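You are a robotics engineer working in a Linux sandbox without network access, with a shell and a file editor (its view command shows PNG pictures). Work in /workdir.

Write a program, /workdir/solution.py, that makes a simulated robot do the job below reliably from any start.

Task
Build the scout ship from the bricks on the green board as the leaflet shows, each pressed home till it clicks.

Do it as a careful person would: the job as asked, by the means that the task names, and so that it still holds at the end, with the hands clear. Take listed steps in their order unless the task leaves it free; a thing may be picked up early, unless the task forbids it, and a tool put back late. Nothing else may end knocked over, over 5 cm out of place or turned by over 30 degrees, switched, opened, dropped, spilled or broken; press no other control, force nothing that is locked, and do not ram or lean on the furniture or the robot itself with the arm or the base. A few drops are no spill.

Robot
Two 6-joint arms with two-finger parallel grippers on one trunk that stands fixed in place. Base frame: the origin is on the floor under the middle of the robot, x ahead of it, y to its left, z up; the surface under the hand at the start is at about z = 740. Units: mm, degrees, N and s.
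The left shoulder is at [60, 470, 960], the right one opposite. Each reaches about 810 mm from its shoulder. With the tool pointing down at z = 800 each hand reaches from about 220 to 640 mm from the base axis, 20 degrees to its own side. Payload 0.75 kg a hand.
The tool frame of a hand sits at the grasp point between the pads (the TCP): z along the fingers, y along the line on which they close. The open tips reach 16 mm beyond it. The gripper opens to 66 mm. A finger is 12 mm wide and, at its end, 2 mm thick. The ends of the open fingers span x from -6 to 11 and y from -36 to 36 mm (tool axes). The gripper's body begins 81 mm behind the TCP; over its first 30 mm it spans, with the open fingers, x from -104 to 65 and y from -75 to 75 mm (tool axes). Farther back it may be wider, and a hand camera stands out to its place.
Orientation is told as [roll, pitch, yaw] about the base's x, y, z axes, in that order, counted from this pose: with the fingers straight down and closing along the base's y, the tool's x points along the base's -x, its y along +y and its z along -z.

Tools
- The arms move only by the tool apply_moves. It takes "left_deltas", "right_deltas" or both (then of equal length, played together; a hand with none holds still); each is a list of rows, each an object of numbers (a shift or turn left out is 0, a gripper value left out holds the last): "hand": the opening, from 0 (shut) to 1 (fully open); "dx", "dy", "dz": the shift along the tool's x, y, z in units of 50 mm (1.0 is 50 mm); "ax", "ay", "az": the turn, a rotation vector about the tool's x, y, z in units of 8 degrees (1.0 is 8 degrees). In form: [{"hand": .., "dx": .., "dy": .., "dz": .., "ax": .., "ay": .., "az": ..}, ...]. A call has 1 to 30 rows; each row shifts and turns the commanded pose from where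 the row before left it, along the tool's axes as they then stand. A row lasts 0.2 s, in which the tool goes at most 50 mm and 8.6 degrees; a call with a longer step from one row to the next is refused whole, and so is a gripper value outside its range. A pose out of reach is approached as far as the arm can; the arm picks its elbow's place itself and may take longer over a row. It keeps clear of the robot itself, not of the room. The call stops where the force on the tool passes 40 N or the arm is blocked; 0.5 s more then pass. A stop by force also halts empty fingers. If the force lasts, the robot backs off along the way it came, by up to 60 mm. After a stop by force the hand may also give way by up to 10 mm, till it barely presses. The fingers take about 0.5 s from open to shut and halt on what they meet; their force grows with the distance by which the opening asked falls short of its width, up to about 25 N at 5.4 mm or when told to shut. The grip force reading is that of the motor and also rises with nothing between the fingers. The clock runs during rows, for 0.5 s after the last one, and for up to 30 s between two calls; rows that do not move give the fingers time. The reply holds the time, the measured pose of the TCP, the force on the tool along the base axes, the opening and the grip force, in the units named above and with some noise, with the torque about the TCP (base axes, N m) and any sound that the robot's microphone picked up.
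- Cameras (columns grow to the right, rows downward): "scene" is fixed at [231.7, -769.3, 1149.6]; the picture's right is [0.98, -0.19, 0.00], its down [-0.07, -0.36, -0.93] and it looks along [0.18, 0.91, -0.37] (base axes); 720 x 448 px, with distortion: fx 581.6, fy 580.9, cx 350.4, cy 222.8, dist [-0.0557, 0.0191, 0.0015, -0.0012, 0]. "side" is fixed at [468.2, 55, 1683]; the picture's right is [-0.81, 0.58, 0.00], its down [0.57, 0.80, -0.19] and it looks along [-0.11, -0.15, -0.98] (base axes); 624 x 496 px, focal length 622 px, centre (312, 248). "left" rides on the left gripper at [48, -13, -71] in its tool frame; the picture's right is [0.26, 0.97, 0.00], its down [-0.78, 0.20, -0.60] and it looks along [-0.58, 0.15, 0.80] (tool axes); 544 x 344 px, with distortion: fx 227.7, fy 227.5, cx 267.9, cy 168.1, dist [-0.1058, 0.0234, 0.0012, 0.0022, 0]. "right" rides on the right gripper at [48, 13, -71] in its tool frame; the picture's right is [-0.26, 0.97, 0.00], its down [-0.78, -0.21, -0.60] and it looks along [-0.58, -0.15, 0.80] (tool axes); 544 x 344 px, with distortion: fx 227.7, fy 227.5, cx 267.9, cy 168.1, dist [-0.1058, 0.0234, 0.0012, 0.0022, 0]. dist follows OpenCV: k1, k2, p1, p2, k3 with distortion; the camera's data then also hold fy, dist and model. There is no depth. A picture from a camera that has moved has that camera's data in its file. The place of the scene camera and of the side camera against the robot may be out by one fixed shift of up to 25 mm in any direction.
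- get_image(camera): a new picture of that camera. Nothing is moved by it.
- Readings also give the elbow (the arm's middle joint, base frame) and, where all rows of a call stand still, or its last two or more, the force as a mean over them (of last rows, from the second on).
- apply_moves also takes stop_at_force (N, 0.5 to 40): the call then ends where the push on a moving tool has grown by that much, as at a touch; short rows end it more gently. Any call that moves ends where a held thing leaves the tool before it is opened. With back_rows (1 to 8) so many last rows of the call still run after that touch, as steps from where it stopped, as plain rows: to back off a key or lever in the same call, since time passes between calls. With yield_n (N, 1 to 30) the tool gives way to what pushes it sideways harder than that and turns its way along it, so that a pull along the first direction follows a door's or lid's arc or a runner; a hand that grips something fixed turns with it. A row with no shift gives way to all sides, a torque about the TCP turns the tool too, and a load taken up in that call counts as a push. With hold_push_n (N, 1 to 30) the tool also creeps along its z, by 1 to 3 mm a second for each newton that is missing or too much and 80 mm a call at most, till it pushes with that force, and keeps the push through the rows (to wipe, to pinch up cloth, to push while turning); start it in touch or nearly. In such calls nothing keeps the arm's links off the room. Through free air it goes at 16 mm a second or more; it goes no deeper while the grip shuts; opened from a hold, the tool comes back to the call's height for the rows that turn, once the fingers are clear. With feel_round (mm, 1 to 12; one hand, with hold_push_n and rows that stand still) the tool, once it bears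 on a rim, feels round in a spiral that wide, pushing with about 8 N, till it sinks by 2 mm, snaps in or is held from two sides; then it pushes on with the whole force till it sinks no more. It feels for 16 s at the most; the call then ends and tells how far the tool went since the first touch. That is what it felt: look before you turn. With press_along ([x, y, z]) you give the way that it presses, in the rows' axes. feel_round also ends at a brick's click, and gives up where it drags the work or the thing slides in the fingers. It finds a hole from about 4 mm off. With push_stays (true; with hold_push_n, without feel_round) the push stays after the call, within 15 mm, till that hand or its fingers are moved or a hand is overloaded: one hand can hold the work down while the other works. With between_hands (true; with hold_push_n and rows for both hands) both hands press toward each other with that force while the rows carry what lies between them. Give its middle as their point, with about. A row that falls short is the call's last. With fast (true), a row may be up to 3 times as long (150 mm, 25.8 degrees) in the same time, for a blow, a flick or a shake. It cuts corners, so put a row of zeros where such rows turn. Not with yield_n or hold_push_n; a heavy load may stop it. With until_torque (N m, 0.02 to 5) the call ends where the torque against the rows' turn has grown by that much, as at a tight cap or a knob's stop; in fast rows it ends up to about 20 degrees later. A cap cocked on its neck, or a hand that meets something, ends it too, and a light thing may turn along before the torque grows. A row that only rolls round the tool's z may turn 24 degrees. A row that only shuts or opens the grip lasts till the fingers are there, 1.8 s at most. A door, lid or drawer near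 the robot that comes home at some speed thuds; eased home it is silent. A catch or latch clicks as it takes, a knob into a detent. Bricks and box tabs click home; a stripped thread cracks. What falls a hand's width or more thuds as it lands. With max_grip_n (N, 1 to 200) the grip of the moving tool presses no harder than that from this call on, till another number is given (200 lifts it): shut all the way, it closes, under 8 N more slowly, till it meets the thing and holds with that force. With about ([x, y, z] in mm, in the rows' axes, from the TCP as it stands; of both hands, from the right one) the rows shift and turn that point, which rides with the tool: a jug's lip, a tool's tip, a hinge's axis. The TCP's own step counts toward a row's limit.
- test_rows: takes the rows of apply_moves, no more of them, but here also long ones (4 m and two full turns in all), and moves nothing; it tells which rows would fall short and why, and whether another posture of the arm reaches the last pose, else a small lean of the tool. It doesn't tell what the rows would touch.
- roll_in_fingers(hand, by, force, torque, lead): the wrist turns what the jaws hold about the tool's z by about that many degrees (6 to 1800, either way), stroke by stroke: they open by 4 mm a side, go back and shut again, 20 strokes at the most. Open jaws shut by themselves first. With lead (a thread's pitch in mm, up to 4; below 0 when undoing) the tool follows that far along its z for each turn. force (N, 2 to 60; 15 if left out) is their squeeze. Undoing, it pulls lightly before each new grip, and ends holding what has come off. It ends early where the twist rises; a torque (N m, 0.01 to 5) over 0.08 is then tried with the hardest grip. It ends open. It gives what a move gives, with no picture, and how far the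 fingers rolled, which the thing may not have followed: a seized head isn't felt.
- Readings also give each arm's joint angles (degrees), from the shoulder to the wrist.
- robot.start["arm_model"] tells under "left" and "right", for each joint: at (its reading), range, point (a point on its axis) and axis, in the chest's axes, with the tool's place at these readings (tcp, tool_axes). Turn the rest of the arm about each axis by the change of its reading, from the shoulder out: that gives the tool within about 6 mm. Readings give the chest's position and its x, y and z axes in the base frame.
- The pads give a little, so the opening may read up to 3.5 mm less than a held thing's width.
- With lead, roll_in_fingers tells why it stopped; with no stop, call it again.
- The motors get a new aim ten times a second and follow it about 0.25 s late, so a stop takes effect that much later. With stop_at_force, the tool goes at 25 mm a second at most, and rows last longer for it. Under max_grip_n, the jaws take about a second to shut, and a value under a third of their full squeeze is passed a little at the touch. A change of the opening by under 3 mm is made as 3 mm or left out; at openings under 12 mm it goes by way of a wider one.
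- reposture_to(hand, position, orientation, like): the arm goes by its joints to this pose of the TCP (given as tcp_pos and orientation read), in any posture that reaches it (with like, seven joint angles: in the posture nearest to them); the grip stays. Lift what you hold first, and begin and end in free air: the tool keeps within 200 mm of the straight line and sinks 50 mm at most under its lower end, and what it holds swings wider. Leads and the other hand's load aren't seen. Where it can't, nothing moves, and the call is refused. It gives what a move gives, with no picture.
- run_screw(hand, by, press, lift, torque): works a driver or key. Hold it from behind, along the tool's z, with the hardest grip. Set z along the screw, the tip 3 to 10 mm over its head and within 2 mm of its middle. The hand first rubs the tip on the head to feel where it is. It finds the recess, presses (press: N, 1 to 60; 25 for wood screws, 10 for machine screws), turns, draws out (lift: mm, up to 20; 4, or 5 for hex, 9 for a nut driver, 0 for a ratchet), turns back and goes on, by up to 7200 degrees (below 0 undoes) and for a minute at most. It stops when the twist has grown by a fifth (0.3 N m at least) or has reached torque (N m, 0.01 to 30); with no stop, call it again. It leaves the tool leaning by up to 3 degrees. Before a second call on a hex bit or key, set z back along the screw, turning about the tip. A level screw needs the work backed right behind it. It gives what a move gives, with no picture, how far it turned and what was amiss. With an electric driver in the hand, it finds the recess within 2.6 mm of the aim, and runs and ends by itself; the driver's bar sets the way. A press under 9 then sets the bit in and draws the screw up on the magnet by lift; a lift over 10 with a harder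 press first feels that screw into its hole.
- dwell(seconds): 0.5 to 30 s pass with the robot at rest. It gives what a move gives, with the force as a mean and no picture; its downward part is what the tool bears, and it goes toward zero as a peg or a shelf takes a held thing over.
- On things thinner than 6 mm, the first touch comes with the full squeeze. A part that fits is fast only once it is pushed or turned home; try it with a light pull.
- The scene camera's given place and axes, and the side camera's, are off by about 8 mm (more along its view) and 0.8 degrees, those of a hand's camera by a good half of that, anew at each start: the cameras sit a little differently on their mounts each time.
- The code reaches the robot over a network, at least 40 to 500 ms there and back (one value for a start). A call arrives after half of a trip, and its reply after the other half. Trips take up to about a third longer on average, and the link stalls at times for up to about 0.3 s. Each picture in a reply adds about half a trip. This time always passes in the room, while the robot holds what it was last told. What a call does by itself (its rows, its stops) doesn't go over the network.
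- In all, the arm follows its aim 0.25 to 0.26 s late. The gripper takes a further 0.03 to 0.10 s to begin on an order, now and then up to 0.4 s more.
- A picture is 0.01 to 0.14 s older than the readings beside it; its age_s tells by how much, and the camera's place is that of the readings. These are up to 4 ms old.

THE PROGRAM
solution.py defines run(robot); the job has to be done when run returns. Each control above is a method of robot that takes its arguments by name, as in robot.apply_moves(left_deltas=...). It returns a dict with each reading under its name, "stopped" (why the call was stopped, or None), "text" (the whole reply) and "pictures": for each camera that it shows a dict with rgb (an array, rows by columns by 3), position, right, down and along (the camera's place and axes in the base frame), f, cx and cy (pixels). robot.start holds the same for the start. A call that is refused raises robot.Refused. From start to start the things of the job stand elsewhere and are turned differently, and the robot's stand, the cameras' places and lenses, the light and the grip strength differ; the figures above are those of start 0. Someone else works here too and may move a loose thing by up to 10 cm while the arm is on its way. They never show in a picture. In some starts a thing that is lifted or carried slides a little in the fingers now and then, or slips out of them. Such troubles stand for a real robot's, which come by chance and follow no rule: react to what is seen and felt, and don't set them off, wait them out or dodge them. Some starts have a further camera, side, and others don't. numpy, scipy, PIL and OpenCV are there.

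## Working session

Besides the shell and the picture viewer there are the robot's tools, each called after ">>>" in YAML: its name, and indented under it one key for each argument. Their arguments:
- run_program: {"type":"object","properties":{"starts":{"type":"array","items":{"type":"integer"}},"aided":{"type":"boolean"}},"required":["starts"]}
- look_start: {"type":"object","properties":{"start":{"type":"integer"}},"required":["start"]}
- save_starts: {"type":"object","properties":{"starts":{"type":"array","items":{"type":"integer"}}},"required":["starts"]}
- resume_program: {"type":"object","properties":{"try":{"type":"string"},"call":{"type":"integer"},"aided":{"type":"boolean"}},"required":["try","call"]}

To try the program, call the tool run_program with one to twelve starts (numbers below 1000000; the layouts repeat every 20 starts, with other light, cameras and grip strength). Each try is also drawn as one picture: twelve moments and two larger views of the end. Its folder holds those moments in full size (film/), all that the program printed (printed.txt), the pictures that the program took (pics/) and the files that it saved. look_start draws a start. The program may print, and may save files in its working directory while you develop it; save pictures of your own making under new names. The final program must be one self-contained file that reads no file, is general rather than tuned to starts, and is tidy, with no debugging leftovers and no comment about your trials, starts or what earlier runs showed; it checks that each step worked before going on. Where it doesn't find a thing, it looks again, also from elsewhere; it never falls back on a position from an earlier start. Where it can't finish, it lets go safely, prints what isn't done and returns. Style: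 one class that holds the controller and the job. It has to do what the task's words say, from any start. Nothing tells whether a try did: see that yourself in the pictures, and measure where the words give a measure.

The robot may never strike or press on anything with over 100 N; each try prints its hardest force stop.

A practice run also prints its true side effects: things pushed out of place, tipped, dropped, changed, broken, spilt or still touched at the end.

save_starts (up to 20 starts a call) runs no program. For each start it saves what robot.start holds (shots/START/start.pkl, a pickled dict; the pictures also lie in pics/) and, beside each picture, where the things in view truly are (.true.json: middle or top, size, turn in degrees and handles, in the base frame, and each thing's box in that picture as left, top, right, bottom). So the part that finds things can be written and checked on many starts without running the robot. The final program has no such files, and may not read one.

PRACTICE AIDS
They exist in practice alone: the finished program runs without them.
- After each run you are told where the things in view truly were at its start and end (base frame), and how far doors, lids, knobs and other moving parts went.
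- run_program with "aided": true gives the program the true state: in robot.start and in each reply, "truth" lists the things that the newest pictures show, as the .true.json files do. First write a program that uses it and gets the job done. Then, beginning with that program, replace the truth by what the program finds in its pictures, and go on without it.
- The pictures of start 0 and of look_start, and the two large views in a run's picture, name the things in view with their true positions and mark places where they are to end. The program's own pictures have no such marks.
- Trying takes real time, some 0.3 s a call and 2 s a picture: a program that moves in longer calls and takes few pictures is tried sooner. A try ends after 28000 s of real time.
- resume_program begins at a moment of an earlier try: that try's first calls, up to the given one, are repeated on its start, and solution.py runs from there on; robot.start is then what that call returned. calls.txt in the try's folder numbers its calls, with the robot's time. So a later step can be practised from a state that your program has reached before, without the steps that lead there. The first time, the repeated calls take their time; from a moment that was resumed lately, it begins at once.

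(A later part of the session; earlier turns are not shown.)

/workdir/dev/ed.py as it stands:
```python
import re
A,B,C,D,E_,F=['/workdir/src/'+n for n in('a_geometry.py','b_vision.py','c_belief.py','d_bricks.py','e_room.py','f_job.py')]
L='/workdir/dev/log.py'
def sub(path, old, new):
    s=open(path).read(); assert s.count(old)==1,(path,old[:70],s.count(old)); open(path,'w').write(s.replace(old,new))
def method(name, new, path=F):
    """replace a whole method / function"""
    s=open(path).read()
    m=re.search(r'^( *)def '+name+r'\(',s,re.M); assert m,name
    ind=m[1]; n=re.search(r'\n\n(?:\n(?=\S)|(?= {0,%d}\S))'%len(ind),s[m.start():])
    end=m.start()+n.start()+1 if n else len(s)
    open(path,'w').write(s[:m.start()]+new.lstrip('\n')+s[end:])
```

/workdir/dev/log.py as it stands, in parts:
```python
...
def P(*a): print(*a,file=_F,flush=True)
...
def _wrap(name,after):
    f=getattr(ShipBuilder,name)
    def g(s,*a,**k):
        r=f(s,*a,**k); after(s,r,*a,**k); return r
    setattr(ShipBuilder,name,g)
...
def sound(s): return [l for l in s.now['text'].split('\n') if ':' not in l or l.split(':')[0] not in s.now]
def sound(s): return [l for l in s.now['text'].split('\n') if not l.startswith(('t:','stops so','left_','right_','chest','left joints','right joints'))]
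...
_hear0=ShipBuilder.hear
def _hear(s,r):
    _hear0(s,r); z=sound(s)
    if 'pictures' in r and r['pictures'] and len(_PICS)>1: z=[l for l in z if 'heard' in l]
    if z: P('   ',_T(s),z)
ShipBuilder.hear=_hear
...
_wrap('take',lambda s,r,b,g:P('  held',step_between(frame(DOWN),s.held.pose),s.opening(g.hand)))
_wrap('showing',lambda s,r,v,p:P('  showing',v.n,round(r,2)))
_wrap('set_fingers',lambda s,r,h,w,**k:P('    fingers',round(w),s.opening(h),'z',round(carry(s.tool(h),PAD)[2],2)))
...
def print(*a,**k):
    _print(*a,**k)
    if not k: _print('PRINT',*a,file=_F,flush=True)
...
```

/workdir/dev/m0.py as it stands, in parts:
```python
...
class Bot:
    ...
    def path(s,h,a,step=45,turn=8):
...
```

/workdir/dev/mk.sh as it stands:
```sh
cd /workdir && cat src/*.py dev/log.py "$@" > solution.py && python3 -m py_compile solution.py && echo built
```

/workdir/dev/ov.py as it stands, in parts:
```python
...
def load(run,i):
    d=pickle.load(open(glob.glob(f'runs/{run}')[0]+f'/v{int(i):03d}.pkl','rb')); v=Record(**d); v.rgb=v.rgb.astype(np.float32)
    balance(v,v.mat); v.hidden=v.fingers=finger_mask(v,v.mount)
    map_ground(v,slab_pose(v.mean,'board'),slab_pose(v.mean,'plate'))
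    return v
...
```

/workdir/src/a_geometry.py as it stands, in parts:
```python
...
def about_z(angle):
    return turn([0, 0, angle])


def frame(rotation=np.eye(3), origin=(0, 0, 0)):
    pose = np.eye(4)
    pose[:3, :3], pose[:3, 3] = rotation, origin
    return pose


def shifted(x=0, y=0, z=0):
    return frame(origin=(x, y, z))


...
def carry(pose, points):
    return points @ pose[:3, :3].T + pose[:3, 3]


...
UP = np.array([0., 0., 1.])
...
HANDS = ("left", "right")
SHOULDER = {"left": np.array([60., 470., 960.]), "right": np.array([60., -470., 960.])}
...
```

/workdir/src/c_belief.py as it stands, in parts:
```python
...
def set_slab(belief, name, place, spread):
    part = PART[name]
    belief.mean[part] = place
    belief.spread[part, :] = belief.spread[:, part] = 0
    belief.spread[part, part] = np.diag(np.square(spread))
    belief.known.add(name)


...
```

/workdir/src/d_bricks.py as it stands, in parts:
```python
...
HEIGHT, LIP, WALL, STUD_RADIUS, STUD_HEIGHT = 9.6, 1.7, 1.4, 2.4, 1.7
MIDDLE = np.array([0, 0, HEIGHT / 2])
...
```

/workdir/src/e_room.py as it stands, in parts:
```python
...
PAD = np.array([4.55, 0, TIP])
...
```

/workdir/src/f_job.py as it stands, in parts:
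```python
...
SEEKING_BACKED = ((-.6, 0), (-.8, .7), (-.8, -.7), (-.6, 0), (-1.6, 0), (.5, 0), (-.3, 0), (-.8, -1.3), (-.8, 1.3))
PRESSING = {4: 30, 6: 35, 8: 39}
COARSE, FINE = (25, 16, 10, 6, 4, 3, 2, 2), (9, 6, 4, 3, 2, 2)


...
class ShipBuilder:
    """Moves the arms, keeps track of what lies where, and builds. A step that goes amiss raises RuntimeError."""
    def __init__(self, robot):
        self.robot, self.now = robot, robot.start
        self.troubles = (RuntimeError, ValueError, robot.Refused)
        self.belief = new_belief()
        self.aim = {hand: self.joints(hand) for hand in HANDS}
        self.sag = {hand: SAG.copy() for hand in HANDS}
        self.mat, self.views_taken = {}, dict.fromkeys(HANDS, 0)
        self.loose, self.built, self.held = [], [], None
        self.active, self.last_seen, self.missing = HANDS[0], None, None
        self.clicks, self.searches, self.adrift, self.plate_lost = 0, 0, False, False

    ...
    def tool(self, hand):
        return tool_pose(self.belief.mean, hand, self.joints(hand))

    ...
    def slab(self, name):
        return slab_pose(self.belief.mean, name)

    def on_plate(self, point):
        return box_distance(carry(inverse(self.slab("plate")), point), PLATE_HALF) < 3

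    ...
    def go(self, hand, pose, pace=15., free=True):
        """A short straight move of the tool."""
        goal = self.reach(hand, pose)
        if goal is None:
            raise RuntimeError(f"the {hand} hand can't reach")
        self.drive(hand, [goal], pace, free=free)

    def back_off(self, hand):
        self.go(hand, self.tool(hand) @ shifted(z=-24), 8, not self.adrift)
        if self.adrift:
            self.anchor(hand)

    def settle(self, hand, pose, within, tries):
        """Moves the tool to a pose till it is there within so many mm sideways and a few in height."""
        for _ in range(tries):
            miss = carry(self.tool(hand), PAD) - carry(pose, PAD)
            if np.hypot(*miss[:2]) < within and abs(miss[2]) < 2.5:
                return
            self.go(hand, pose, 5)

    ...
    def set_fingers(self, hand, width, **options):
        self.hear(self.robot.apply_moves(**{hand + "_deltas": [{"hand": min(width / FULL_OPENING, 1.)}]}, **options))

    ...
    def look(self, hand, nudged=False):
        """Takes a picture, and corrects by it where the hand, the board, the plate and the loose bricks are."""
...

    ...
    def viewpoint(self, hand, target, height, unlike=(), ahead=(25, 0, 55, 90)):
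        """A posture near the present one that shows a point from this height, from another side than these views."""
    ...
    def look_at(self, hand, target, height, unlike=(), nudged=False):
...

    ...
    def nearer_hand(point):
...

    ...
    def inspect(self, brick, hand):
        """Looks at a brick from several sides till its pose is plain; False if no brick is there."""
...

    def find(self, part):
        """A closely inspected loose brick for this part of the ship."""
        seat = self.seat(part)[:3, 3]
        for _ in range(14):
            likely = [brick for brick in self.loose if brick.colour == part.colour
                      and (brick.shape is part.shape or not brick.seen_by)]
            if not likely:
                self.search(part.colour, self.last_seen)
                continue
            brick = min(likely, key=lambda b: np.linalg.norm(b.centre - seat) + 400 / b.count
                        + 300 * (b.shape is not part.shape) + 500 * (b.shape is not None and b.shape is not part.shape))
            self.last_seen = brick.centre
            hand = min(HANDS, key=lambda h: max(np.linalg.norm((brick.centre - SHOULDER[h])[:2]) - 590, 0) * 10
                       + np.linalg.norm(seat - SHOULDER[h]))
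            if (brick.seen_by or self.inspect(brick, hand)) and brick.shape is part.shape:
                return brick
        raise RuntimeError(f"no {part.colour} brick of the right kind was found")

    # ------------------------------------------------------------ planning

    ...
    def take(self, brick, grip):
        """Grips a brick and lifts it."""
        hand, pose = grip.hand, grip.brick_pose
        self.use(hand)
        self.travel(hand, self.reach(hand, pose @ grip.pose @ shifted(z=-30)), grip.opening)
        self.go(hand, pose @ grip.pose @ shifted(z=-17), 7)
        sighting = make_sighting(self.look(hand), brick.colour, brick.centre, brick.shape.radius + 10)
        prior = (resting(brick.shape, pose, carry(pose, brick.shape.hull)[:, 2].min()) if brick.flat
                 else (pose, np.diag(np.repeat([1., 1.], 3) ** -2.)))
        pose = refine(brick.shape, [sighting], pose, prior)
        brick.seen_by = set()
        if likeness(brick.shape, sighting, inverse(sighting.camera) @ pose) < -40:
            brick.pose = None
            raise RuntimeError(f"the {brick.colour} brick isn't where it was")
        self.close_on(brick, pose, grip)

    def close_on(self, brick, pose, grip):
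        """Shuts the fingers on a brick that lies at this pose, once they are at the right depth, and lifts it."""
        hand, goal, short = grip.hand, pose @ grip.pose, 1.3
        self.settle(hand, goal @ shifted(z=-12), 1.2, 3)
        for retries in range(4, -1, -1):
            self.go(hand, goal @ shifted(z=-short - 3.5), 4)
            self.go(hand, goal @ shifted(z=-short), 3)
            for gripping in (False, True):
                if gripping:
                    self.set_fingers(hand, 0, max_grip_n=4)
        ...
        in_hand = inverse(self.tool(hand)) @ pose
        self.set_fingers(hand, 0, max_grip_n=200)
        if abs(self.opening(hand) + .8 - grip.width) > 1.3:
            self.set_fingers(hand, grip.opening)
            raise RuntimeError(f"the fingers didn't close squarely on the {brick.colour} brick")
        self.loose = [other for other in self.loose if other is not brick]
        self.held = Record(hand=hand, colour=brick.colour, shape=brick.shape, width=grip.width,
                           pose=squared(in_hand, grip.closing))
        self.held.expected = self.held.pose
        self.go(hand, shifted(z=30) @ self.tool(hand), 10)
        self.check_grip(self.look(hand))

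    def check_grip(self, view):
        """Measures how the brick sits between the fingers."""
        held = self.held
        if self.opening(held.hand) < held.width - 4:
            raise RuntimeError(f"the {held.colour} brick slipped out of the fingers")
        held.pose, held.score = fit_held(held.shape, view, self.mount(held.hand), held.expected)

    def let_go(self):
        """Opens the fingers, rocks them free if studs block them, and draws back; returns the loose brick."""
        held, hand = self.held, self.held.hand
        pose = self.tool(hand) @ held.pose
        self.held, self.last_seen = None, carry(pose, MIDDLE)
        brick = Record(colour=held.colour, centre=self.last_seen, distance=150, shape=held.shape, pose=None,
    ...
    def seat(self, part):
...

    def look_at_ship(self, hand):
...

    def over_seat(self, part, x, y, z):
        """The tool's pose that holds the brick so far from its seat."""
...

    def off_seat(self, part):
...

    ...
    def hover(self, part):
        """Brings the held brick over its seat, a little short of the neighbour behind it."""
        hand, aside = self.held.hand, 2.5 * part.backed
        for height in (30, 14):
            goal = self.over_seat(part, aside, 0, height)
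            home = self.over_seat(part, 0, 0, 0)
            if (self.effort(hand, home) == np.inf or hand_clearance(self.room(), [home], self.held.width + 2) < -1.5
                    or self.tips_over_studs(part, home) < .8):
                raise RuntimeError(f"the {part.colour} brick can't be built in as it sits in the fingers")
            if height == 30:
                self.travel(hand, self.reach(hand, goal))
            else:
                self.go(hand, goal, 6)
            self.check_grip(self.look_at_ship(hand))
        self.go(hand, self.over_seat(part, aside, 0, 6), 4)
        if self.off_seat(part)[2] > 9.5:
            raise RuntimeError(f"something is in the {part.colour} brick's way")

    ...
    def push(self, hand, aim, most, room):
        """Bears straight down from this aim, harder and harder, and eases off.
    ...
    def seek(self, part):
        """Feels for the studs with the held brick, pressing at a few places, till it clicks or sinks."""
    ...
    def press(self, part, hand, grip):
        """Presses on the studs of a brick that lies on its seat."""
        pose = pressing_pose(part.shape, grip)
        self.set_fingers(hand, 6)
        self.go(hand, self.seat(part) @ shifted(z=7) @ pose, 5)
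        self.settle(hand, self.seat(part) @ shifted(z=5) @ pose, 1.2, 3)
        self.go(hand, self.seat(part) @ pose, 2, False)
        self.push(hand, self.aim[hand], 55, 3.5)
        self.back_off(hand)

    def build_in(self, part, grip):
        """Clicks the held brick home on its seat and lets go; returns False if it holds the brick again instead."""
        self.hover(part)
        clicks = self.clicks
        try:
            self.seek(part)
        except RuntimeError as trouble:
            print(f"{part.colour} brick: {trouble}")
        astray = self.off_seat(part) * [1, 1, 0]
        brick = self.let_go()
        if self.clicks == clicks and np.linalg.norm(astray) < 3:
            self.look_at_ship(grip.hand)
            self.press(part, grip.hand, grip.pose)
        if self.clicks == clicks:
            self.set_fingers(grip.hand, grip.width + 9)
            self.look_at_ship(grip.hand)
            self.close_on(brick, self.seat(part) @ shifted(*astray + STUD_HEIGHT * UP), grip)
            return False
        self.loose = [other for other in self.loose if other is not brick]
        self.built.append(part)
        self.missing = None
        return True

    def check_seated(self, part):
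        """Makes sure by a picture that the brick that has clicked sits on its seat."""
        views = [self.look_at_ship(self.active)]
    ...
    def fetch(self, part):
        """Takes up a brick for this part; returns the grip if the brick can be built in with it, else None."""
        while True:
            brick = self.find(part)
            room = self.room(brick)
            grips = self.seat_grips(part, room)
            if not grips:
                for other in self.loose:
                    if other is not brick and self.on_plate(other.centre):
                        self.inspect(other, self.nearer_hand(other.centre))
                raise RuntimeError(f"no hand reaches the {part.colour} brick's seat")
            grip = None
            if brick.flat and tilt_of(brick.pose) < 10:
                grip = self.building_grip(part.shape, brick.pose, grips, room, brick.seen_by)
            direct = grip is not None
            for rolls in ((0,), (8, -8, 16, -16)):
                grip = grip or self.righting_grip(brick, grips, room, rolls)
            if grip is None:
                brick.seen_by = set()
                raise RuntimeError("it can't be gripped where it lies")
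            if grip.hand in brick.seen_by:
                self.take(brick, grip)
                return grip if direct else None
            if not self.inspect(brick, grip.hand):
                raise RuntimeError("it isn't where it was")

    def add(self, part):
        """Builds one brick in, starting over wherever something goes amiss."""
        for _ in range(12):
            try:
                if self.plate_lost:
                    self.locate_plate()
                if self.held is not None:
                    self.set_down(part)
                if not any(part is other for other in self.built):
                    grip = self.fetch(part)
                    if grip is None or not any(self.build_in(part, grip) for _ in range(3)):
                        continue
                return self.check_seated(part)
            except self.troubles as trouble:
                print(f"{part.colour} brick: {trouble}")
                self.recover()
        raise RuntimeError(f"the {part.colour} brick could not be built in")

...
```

```bash
cd /workdir && sed -n 1,194p src/b_vision.py | grep -n "^def " ; grep -n -A16 "^def edge_support" src/b_vision.py; grep -n -A22 "^def ship_edges" src/d_bricks.py
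```

```text
6:def make_view(picture, hand, joints, opening):
13:def project(view, points):
25:def sight_lines(view, pixels):
32:def sample(image, pixels, outside=None):
38:def mat_colour(rgb):
49:def balance(view, mat):
63:def cover(mask, view, points, margin=2):
71:def paint_slab(mask, view, seen, half, value=1):
79:def finger_mask(view, mount):
89:def edge_pixels(view, seen, edges):
98:def strongest_step(image, pixels, normals, reach):
112:def edge_terms(view, image, seen, edges, reach, least, hidden):
128:def ridge_maps(image, half_strength):
135:def ridge_slots(normals):
139:def edge_support(view, seen, edges, shifts, hidden):
149:def slab_edges(half, levels, eye, spacing, noise):
163:def finger_edges(opening):
177:def fit_mount(view):
139:def edge_support(view, seen, edges, shifts, hidden):
140-    """How well a picture bears out these edges when the pose `seen` is shifted by each of these (camera axes)."""
141-    pixels = project(view, carry(seen, edges.points) + shifts[:, None])
142-    height, width = hidden.shape
143-    stacked = np.clip(pixels, 0, [width - 1, height - 1])
144-    stacked[..., 1] += height * ridge_slots(edge_pixels(view, seen, edges)[1])
145-    support = (sample(view.ridges.reshape(-1, width), stacked) - .3) * (1 - sample(hidden, pixels, 1))
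146-    return support @ edges.weight
147-
148-
149-def slab_edges(half, levels, eye, spacing, noise):
150-    """Samples on the outline of a flat rectangle; `levels` are its heights on the sides away from and toward `eye`."""
151-    points, along, outward = [], [], []
152-    for axis, side in product((0, 1), (-1, 1)):
153-        normal, tangent = np.eye(3)[axis] * side, np.eye(3)[1 - axis]
154-        level = levels[int(eye @ normal > half[axis])]
155-        for t in np.arange(spacing, half[1 - axis], spacing):
356:def ship_edges(parts, eye):
357-    """Samples on the edges of the ship (plate frame); those that can't be seen from `eye` have no weight."""
358-    pieces = []
359-    for part in parts:
360-        edges, axes = brick_edges(part.shape, carry(inverse(part.seat), eye), True), part.seat[:3, :3]
361-        points = carry(part.seat, edges.points)
362-        pieces.append(Record(points=points, along=edges.along @ axes.T, outward=edges.outward @ axes.T,
363-                             weight=.5 * edges.weight * unblocked(points, eye, parts)))
364-    return joined(*pieces)
365-
366-
367-def stud_arcs(shape, eye):
368-    """Samples on the sides that the studs turn toward `eye`."""
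369-    spokes = np.array([about_z(angle) @ unit(eye * [1, 1, 0]) for angle in (-40, 0, 40)] * len(shape.studs))
370-    centres = np.repeat(np.c_[shape.studs, np.full(len(shape.studs), HEIGHT + STUD_HEIGHT / 2)], 3, 0)
371-    return Record(points=centres + STUD_RADIUS * spokes, along=np.cross(UP, spokes), outward=spokes,
372-                  weight=np.full(len(spokes), 1.5 * (eye[2] > HEIGHT)))
373-
374-
375-def fit_held(shape, view, mount, pose):
376-    """The pose in the tool frame of a brick between the fingers; it is expected at `pose`, but may have slid."""
377-    middle, to_camera, spread = carry(pose, MIDDLE), inverse(mount), np.array([1., 1., 1.])
378-
```

```bash
cd /workdir && cat > /tmp/sl.py <<'E'
import re,glob,numpy as np,sys
rows=[]
for f in sorted(glob.glob('runs/02[56]_*/o.txt')):
    last=None
    for l in open(f):
        if l.startswith('====='): col=l.split()[1]
        if l.startswith('  slid'):
            v=[np.array(x.replace(',',' ').split(),float) for x in re.findall(r'\[([^\]]*)\]',l)]; last=(v[0],v[1]); clk=False
        if l.startswith('PRESS'): last=None; clk=False; pr=True
        if 'click' in l and 'heard' in l: clk=True
        if l.startswith('  pushed'):
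            s=float(l.split()[2])
            if last: rows.append((np.linalg.norm(last[1][:2]-last[0]),np.linalg.norm(last[1][:2]),last[1][2],s,clk,col))
            else: rows.append((-1,-1,0,s,clk,col))
            last=None
R=np.array([r[:5] for r in rows],float)
for lo,hi in((-2,0),(0,.35),(.35,.7),(.7,1.2),(1.2,2),(2,9)):
    m=(R[:,0]>=lo)&(R[:,0]<hi); print('miss',lo,hi,m.sum(),'click',int(R[m,4].sum()),'sunk-noclick',int(((R[m,4]==0)&(R[m,3]>1.8)).sum()))
for lo,hi in((0,.5),(.5,1),(1,1.5),(1.5,2),(2,9)):
    m=(R[:,1]>=lo)&(R[:,1]<hi); print('off',lo,hi,m.sum(),'click',int(R[m,4].sum()))
E
python3 /tmp/sl.py
```

```text
miss -2 0 18 click 12 sunk-noclick 5
miss 0 0.35 69 click 43 sunk-noclick 6
miss 0.35 0.7 26 click 17 sunk-noclick 2
miss 0.7 1.2 23 click 12 sunk-noclick 2
miss 1.2 2 10 click 5 sunk-noclick 4
miss 2 9 10 click 4 sunk-noclick 0
off 0 0.5 41 click 24
off 0.5 1 56 click 37
off 1 1.5 18 click 9
off 1.5 2 13 click 7
off 2 9 10 click 4
```

```bash
cd /workdir && cp -r src bak/src_033 && cat > /tmp/e1.py <<'E'
import sys; sys.path.insert(0,'/workdir/dev')
from ed import *
method('pressing_pose','''
def pressings(shape, axes):
    """Openings and poses (brick frame) for pressing a brick home with a tool at this attitude: first with a
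    fingertip on each row of studs, then with shut fingers on one corner after the other."""
    columns = shape.studs[:, 0]
    low_edge = np.array([-4.8 * np.sign(axes[2, 0]) * (abs(axes[2, 0]) > .07), 0, 0])
    toward = np.sign((axes @ low_edge)[0])
    rear, front = columns.min(), columns.max()
    for opening, x, y in ((6, columns.mean(), 0), (0, rear, 4), (0, front, -4), (0, rear, -4), (0, front, 4)):
        x = columns[np.abs(columns - x - toward).argmin()] + .8 * toward if toward else max(x, 6 - shape.half[0])
        yield opening, frame(axes, [x, y, HEIGHT + STUD_HEIGHT] - axes @ (PAD + low_edge))
''',E_)
method('press','''
    def press(self, part, grip, force):
        """Presses on the studs of a brick that lies on its seat, here and there, till it clicks."""
        hand, clicks = grip.hand, self.clicks
        for opening, pose in pressings(part.shape, grip.pose[:3, :3]):
            if abs(self.opening(hand) - opening) > 3:
                self.set_fingers(hand, opening)
            self.look_at_ship(hand)
            self.go(hand, self.seat(part) @ shifted(z=7) @ pose, 5)
            self.settle(hand, self.seat(part) @ shifted(z=5) @ pose, 1., 3)
            self.go(hand, self.seat(part) @ pose, 2, False)
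            self.push(hand, self.aim[hand], force, 3.5)
            self.back_off(hand)
            if self.clicks > clicks:
                return
''')
method('build_in','''
    def build_in(self, part, grip):
        """Clicks the held brick home on its seat and lets go; returns False if it has taken it up again instead."""
        self.hover(part)
        clicks = self.clicks
        try:
            self.seek(part)
        except RuntimeError as trouble:
            print(f"{part.colour} brick: {trouble}")
        astray, brick = self.off_seat(part) * [1, 1, 0], self.let_go()
        for force in (36, 36, 48, 48):
            if self.clicks == clicks and np.linalg.norm(astray) < 4:
                self.press(part, grip, force)
            if self.clicks > clicks:
                self.loose = [other for other in self.loose if other is not brick]
                self.built.append(part)
                return True
            self.set_fingers(grip.hand, grip.width + 9)
            self.look_at_ship(grip.hand)
            self.close_on(brick, self.seat(part) @ shifted(*astray + STUD_HEIGHT * UP), grip)
            if self.lift():
                return False
            astray, brick = np.zeros(3), self.let_go()
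        raise RuntimeError("it sticks to its seat but doesn't click")
''')
sub(F,'''        self.held.expected = self.held.pose
        self.go(hand, shifted(z=30) @ self.tool(hand), 10)
        self.check_grip(self.look(hand))
''','''        self.held.expected = self.held.pose

    def lift(self):
        """Lifts the gripped brick; if the plate comes along, it lowers both again and returns False."""
        hand = self.held.hand
        start = self.tool(hand)
        self.go(hand, shifted(z=30) @ start, 10)
        view = self.look(hand)
        self.check_grip(view)
        if "plate" in view.fitting or not self.on_plate(carry(start @ self.held.pose, MIDDLE)):
            return True
        self.loose = [brick for brick in self.loose if brick.count > 1]
        for height, pace in ((10, 6), (3, 3), (0, 2)):
            self.go(hand, shifted(z=height) @ start, pace, False)
        return False
''')
sub(F,'''once they are at the right depth, and lifts it."""''','''once they are at the right depth."""''')
sub(F,'''        self.close_on(brick, pose, grip)

''','''        self.close_on(brick, pose, grip)
        if not self.lift():
            self.let_go()
            raise RuntimeError(f"the {brick.colour} brick sticks to the plate")

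''')
sub(F,'''        self.go(hand, self.over_seat(part, aside, 0, 6), 4)
''','''        self.settle(hand, self.over_seat(part, aside, 0, 6), 1.5, 3)
''')
sub(F,'''        while True:
            brick = self.find(part)''','''        for _ in range(5):
            brick = self.find(part)''')
sub(F,'''            if not likely:
                self.search''','''            if not likely and self.searches >= MOST_SEARCHES:
                break
            if not likely:
                self.search''')
sub(F,'''        """Builds one brick in, starting over wherever something goes amiss."""
''','''        """Builds one brick in, starting over wherever something goes amiss."""
        self.searches, self.missing = 0, None
''')
sub(F,'''PRESSING = {4: 30, 6: 35, 8: 39}
''','''PRESSING = {4: 30, 6: 35, 8: 39}
MOST_SEARCHES = 8
''')
sub(L,'''    _hear0(s,r); z=sound(s)
''','''    _hear0(s,r); z=sound(s)
    if s.now['t']>1700: raise KeyError('abort')
''')
sub(L,'''_wrap('showing',''','''_wrap('lift',lambda s,r:P('  lifted',r))
_wrap('showing',''')
E
python3 /tmp/e1.py && sed -n '/def fetch/,/def add/p' src/f_job.py && grep -n "def crossing" -A16 src/d_bricks.py && sh dev/mk.sh
```

```text
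    def fetch(self, part):
        """Takes up a brick for this part; returns the grip if the brick can be built in with it, else None."""
        for _ in range(5):
            brick = self.find(part)
            room = self.room(brick)
            grips = self.seat_grips(part, room)
            if not grips:
                for other in self.loose:
                    if other is not brick and self.on_plate(other.centre):
                        self.inspect(other, self.nearer_hand(other.centre))
                raise RuntimeError(f"no hand reaches the {part.colour} brick's seat")
            grip = None
            if brick.flat and tilt_of(brick.pose) < 10:
                grip = self.building_grip(part.shape, brick.pose, grips, room, brick.seen_by)
            direct = grip is not None
            for rolls in ((0,), (8, -8, 16, -16)):
                grip = grip or self.righting_grip(brick, grips, room, rolls)
            if grip is None:
                brick.seen_by = set()
                raise RuntimeError("it can't be gripped where it lies")
            if grip.hand in brick.seen_by:
                self.take(brick, grip)
                return grip if direct else None
            if not self.inspect(brick, grip.hand):
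                raise RuntimeError("it isn't where it was")

    def add(self, part):
298:def crossing(sightings, level):
299-    """The point that the colour blobs of the pictures show, near this height; None if there is no blob."""
300-    matrix, vector, count = np.diag([1e-6, 1e-6, .02]), np.array([0, 0, .02 * level]), 0
301-    for sighting in sightings:
302-        pixel = blob_pixel(sighting)
303-        if pixel is not None:
304-            line = sighting.camera[:3, :3] @ sight_lines(sighting.view, pixel)
305-            across = np.eye(3) - np.outer(line, line)
306-            matrix, vector, count = matrix + across, vector + across @ sighting.camera[:3, 3], count + 1
307-    return np.linalg.solve(matrix, vector) if count else None
308-
309-
310-def colour_blobs(view, colour):
311-    """Points just above the board where a picture shows a crisp, brick-sized patch of this colour."""
312-    mask, square = ((colour_score(view, colour) > .3) & (view.hidden < .5)).astype(np.uint8), np.ones((3, 3))
313-    count, labels, stats, middles = cv2.connectedComponentsWithStats(cv2.morphologyEx(mask, cv2.MORPH_OPEN, square))
314-    centres = []
built
```

```bash
cd /workdir && cat > /tmp/e2.py <<'E'
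import sys; sys.path.insert(0,'/workdir/dev')
from ed import *
method('search','''
    def search(self, colour):
        """Looks for a colour over the board and the table round it, from where a brick was last seen outward.

        It pauses after each place, and goes over all of them three times, ever more closely.
        """
        board, around, self.missing = self.slab("board"), self.last_seen, colour
        targets = [carry(board, np.array([x, y, 0.])) for x in range(-260, 261, 130) for y in (-140, -45, 50)]
        targets = [np.maximum(target, [270, -np.inf, 0]) for target in [around] + targets]
        targets.sort(key=lambda target: np.linalg.norm(target - around))
        for (height, count), target in product(((110, 1), (110, 2), (80, 2)), targets):
            views = []
            for _ in range(2 if target is targets[0] else count):
                views.append(self.look_at(self.nearer_hand(target), target, height, views))
            yield target
''')
method('find','''
    def find(self, part):
        """A closely inspected loose brick for this part of the ship."""
        seat, search = self.seat(part)[:3, 3], self.search(part.colour)
        for _ in range(80):
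            likely = [brick for brick in self.loose if brick.colour == part.colour
                      and (brick.shape is part.shape or not brick.seen_by)]
            if likely:
                brick = min(likely, key=lambda b: np.linalg.norm(b.centre - seat) + 400 / b.count
                            + {id(part.shape): 0, id(None): 300}.get(id(b.shape), 800))
                self.last_seen = brick.centre
                hand = min(HANDS, key=lambda h: max(np.linalg.norm((brick.centre - SHOULDER[h])[:2]) - 590, 0) * 10
                           + np.linalg.norm(seat - SHOULDER[h]))
                if (brick.seen_by or self.inspect(brick, hand)) and brick.shape is part.shape:
                    return brick
            elif next(search, None) is None:
                break
        raise LookupError(f"no {part.colour} brick of the right kind was found")
'''.replace("{id(part.shape): 0, id(None): 300}.get(id(b.shape), 800))","(0 if b.shape is part.shape else 300 if b.shape is None else 800))"))
sub(F,'''MOST_SEARCHES = 8
''','')
sub(F,'''        self.searches, self.missing = 0, None
''','''        self.missing = None
''')
sub(F,'''self.clicks, self.searches, self.adrift, self.plate_lost = 0, 0, False, False''','''self.clicks, self.adrift, self.plate_lost = 0, False, False''')
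sub(F,'''        except self.troubles as trouble:
            print(trouble)
        self.finish''','''        except (LookupError, *self.troubles) as trouble:
            print(trouble)
        self.finish''')
sub(F,'''            self.let_go()
            raise RuntimeError(f"the {brick.colour} brick sticks to the plate")''','''            self.let_go()
            self.plate_lost = True
            raise RuntimeError(f"the {brick.colour} brick sticks to the plate")''')
sub(L,"raise KeyError('abort')","raise SystemError('abort')")
E
python3 /tmp/e2.py && sh dev/mk.sh && ls dev && ls shots/0 shots/0/pics | head -20 && python3 - <<'E'
import json,glob
print(json.load(open(glob.glob('/workdir/shots/0/pics/*scene.true.json')[0])).__repr__()[:900])
E
```

```text
built
a1.py
a2.py
base.py
bb.py
bf.py
bf2.py
blob.py
cal1.py
cal4.pkl
cal6.pkl
cal9.pkl
cases.pkl
col.py
col2.py
crops.py
cs.py
e1.py
e2.py
e3.py
e4.py
e5.py
e6.py
e7.py
ed.py
fing.py
g1.py
grid.py
h1.py
h2.py
k1.py
k2.py
ld.py
lg.sh
lo.py
log.py
m0.py
maps.py
mk.sh
mont.py
ov.py
p1.py
plat.py
pushes.py
px.py
s2.py
sc.py
sh.py
show.py
snap.py
summ.py
sv.py
t1.py
t2.py
t3.py
t4.py
t5.py
t6.py
t7.py
v0.py
ws.py
x1.py
x2.py
x3.py
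x4.py
x5.py
x6.py
xrun.py
shots/0:
pics
start.pkl

shots/0/pics:
000_left.json
000_left.png
000_left.true.json
000_right.json
000_right.png
000_right.true.json
000_scene.json
000_scene.png
000_scene.true.json
000_side.json
000_side.png
000_side.true.json
{'time_s': 0.0, 'things': [{'name': 'grey base plate', 'centre': [361.0, -111.0, 750.0], 'size': [80.0, 64.0, 5.0], 'yaw': 82.0, 'tilt': 0, 'foot_top_z': [748.0, 753.0], 'box': [328, 292, 379, 326]}, {'name': 'white two-by-four brick', 'centre': [393.0, -221.0, 754.0], 'size': [32.0, 16.0, 11.0], 'yaw': 28.0, 'tilt': 0, 'foot_top_z': [748.0, 759.0], 'box': [384, 339, 413, 361]}, {'name': 'yellow two-by-two brick', 'centre': [310.0, 10.0, 748.0], 'size': [16.0, 16.0, 11.0], 'yaw': 104.0, 'tilt': 25, 'foot_top_z': [740.0, 757.0], 'box': [297, 266, 311, 281]}, {'name': 'orange two-by-two sloped brick', 'centre': [352.0, -30.0, 754.0], 'size': [16.0, 16.0, 11.0], 'yaw': -169.0, 'tilt': 0, 'foot_top_z': [748.0, 759.0], 'box': [328, 274, 342, 286]}, {'name': 'blue two-by-two sloped brick', 'centre': [415.0, 157.0, 746.0], 'size': [16.0, 16.0, 11.0], 'yaw': 103.0, 'tilt': 0, 'foot_top_z': [740.
```

```bash
cd /workdir && cat > /tmp/reach.py <<'E'
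import sys,json,pickle,numpy as np
exec(''.join(open('/workdir/src/'+n).read() for n in sorted(__import__('os').listdir('/workdir/src')) if n.endswith('.py')))
for n in range(20):
    st=pickle.load(open(f'/workdir/shots/{n}/start.pkl','rb'))
    th={}
    import glob
    for f in glob.glob(f'/workdir/shots/{n}/pics/*.true.json'):
        for t in json.load(open(f))['things']: th[t['name']]=t
    b=[t for k,t in th.items() if 'board' in k or 'mat' in k]
    if n==0: print(list(th))
    b=b[0]; x,y=b['centre'][:2]; h=b['yaw']
    if about_z(h)[:2,1]@[x,y]<0: h-=180
    s=ShipBuilder(Record(start=st,Refused=KeyError)); set_slab(s.belief,'board',(x,y,h),(1,1,1))
    board=s.slab('board'); bad=[]
    T=[np.maximum(carry(board,np.array([a,c,0.])),[270,-np.inf,0]) for a in range(-260,261,130) for c in(-140,-45,50)]
    for t in T:
        for H in(110,80):
            try: s.viewpoint(s.nearer_hand(t),t,H)
            except RuntimeError: bad.append((t.round()[:2].tolist(),H))
    print(n,(x,y,round(h)),b['size'],bad)
E
python3 /tmp/reach.py 2>&1 | cut -c1-250
```

```text
['grey base plate', 'white two-by-four brick', 'yellow two-by-two brick', 'orange two-by-two sloped brick', 'blue two-by-two sloped brick', 'white two-by-three brick', 'black two-by-two sloped brick', 'red two-by-two sloped brick', 'purple two-by-two
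0 (430.0, -110.0, -90) [400.0, 220.0, 8.0] []
1 (380.0, -110.0, -90) [400.0, 220.0, 8.0] []
2 (480.0, -10.0, -90) [400.0, 220.0, 8.0] []
3 (480.0, -10.0, -90) [400.0, 220.0, 8.0] []
4 (381.0, -123.0, -90) [400.0, 220.0, 8.0] []
5 (430.0, 40.0, -90) [400.0, 220.0, 8.0] []
6 (430.0, -60.0, -90) [400.0, 220.0, 8.0] []
7 (380.0, -110.0, -90) [400.0, 220.0, 8.0] []
8 (380.0, -110.0, -90) [400.0, 220.0, 8.0] []
9 (480.0, 90.0, -90) [400.0, 220.0, 8.0] []
10 (430.0, -60.0, -90) [400.0, 220.0, 8.0] []
11 (430.0, -60.0, -90) [400.0, 220.0, 8.0] []
12 (442.0, 37.0, -90) [400.0, 220.0, 8.0] []
13 (430.0, -10.0, -90) [400.0, 220.0, 8.0] []
14 (332.0, -205.0, -135) [400.0, 220.0, 8.0] []
15 (480.0, -60.0, -90) [400.0, 220.0, 8.0] []
16 (380.0, 90.0, -90) [400.0, 220.0, 8.0] []
17 (430.0, -10.0, -90) [400.0, 220.0, 8.0] []
18 (380.0, -110.0, -90) [400.0, 220.0, 8.0] []
19 (430.0, -10.0, -90) [400.0, 220.0, 8.0] []
```

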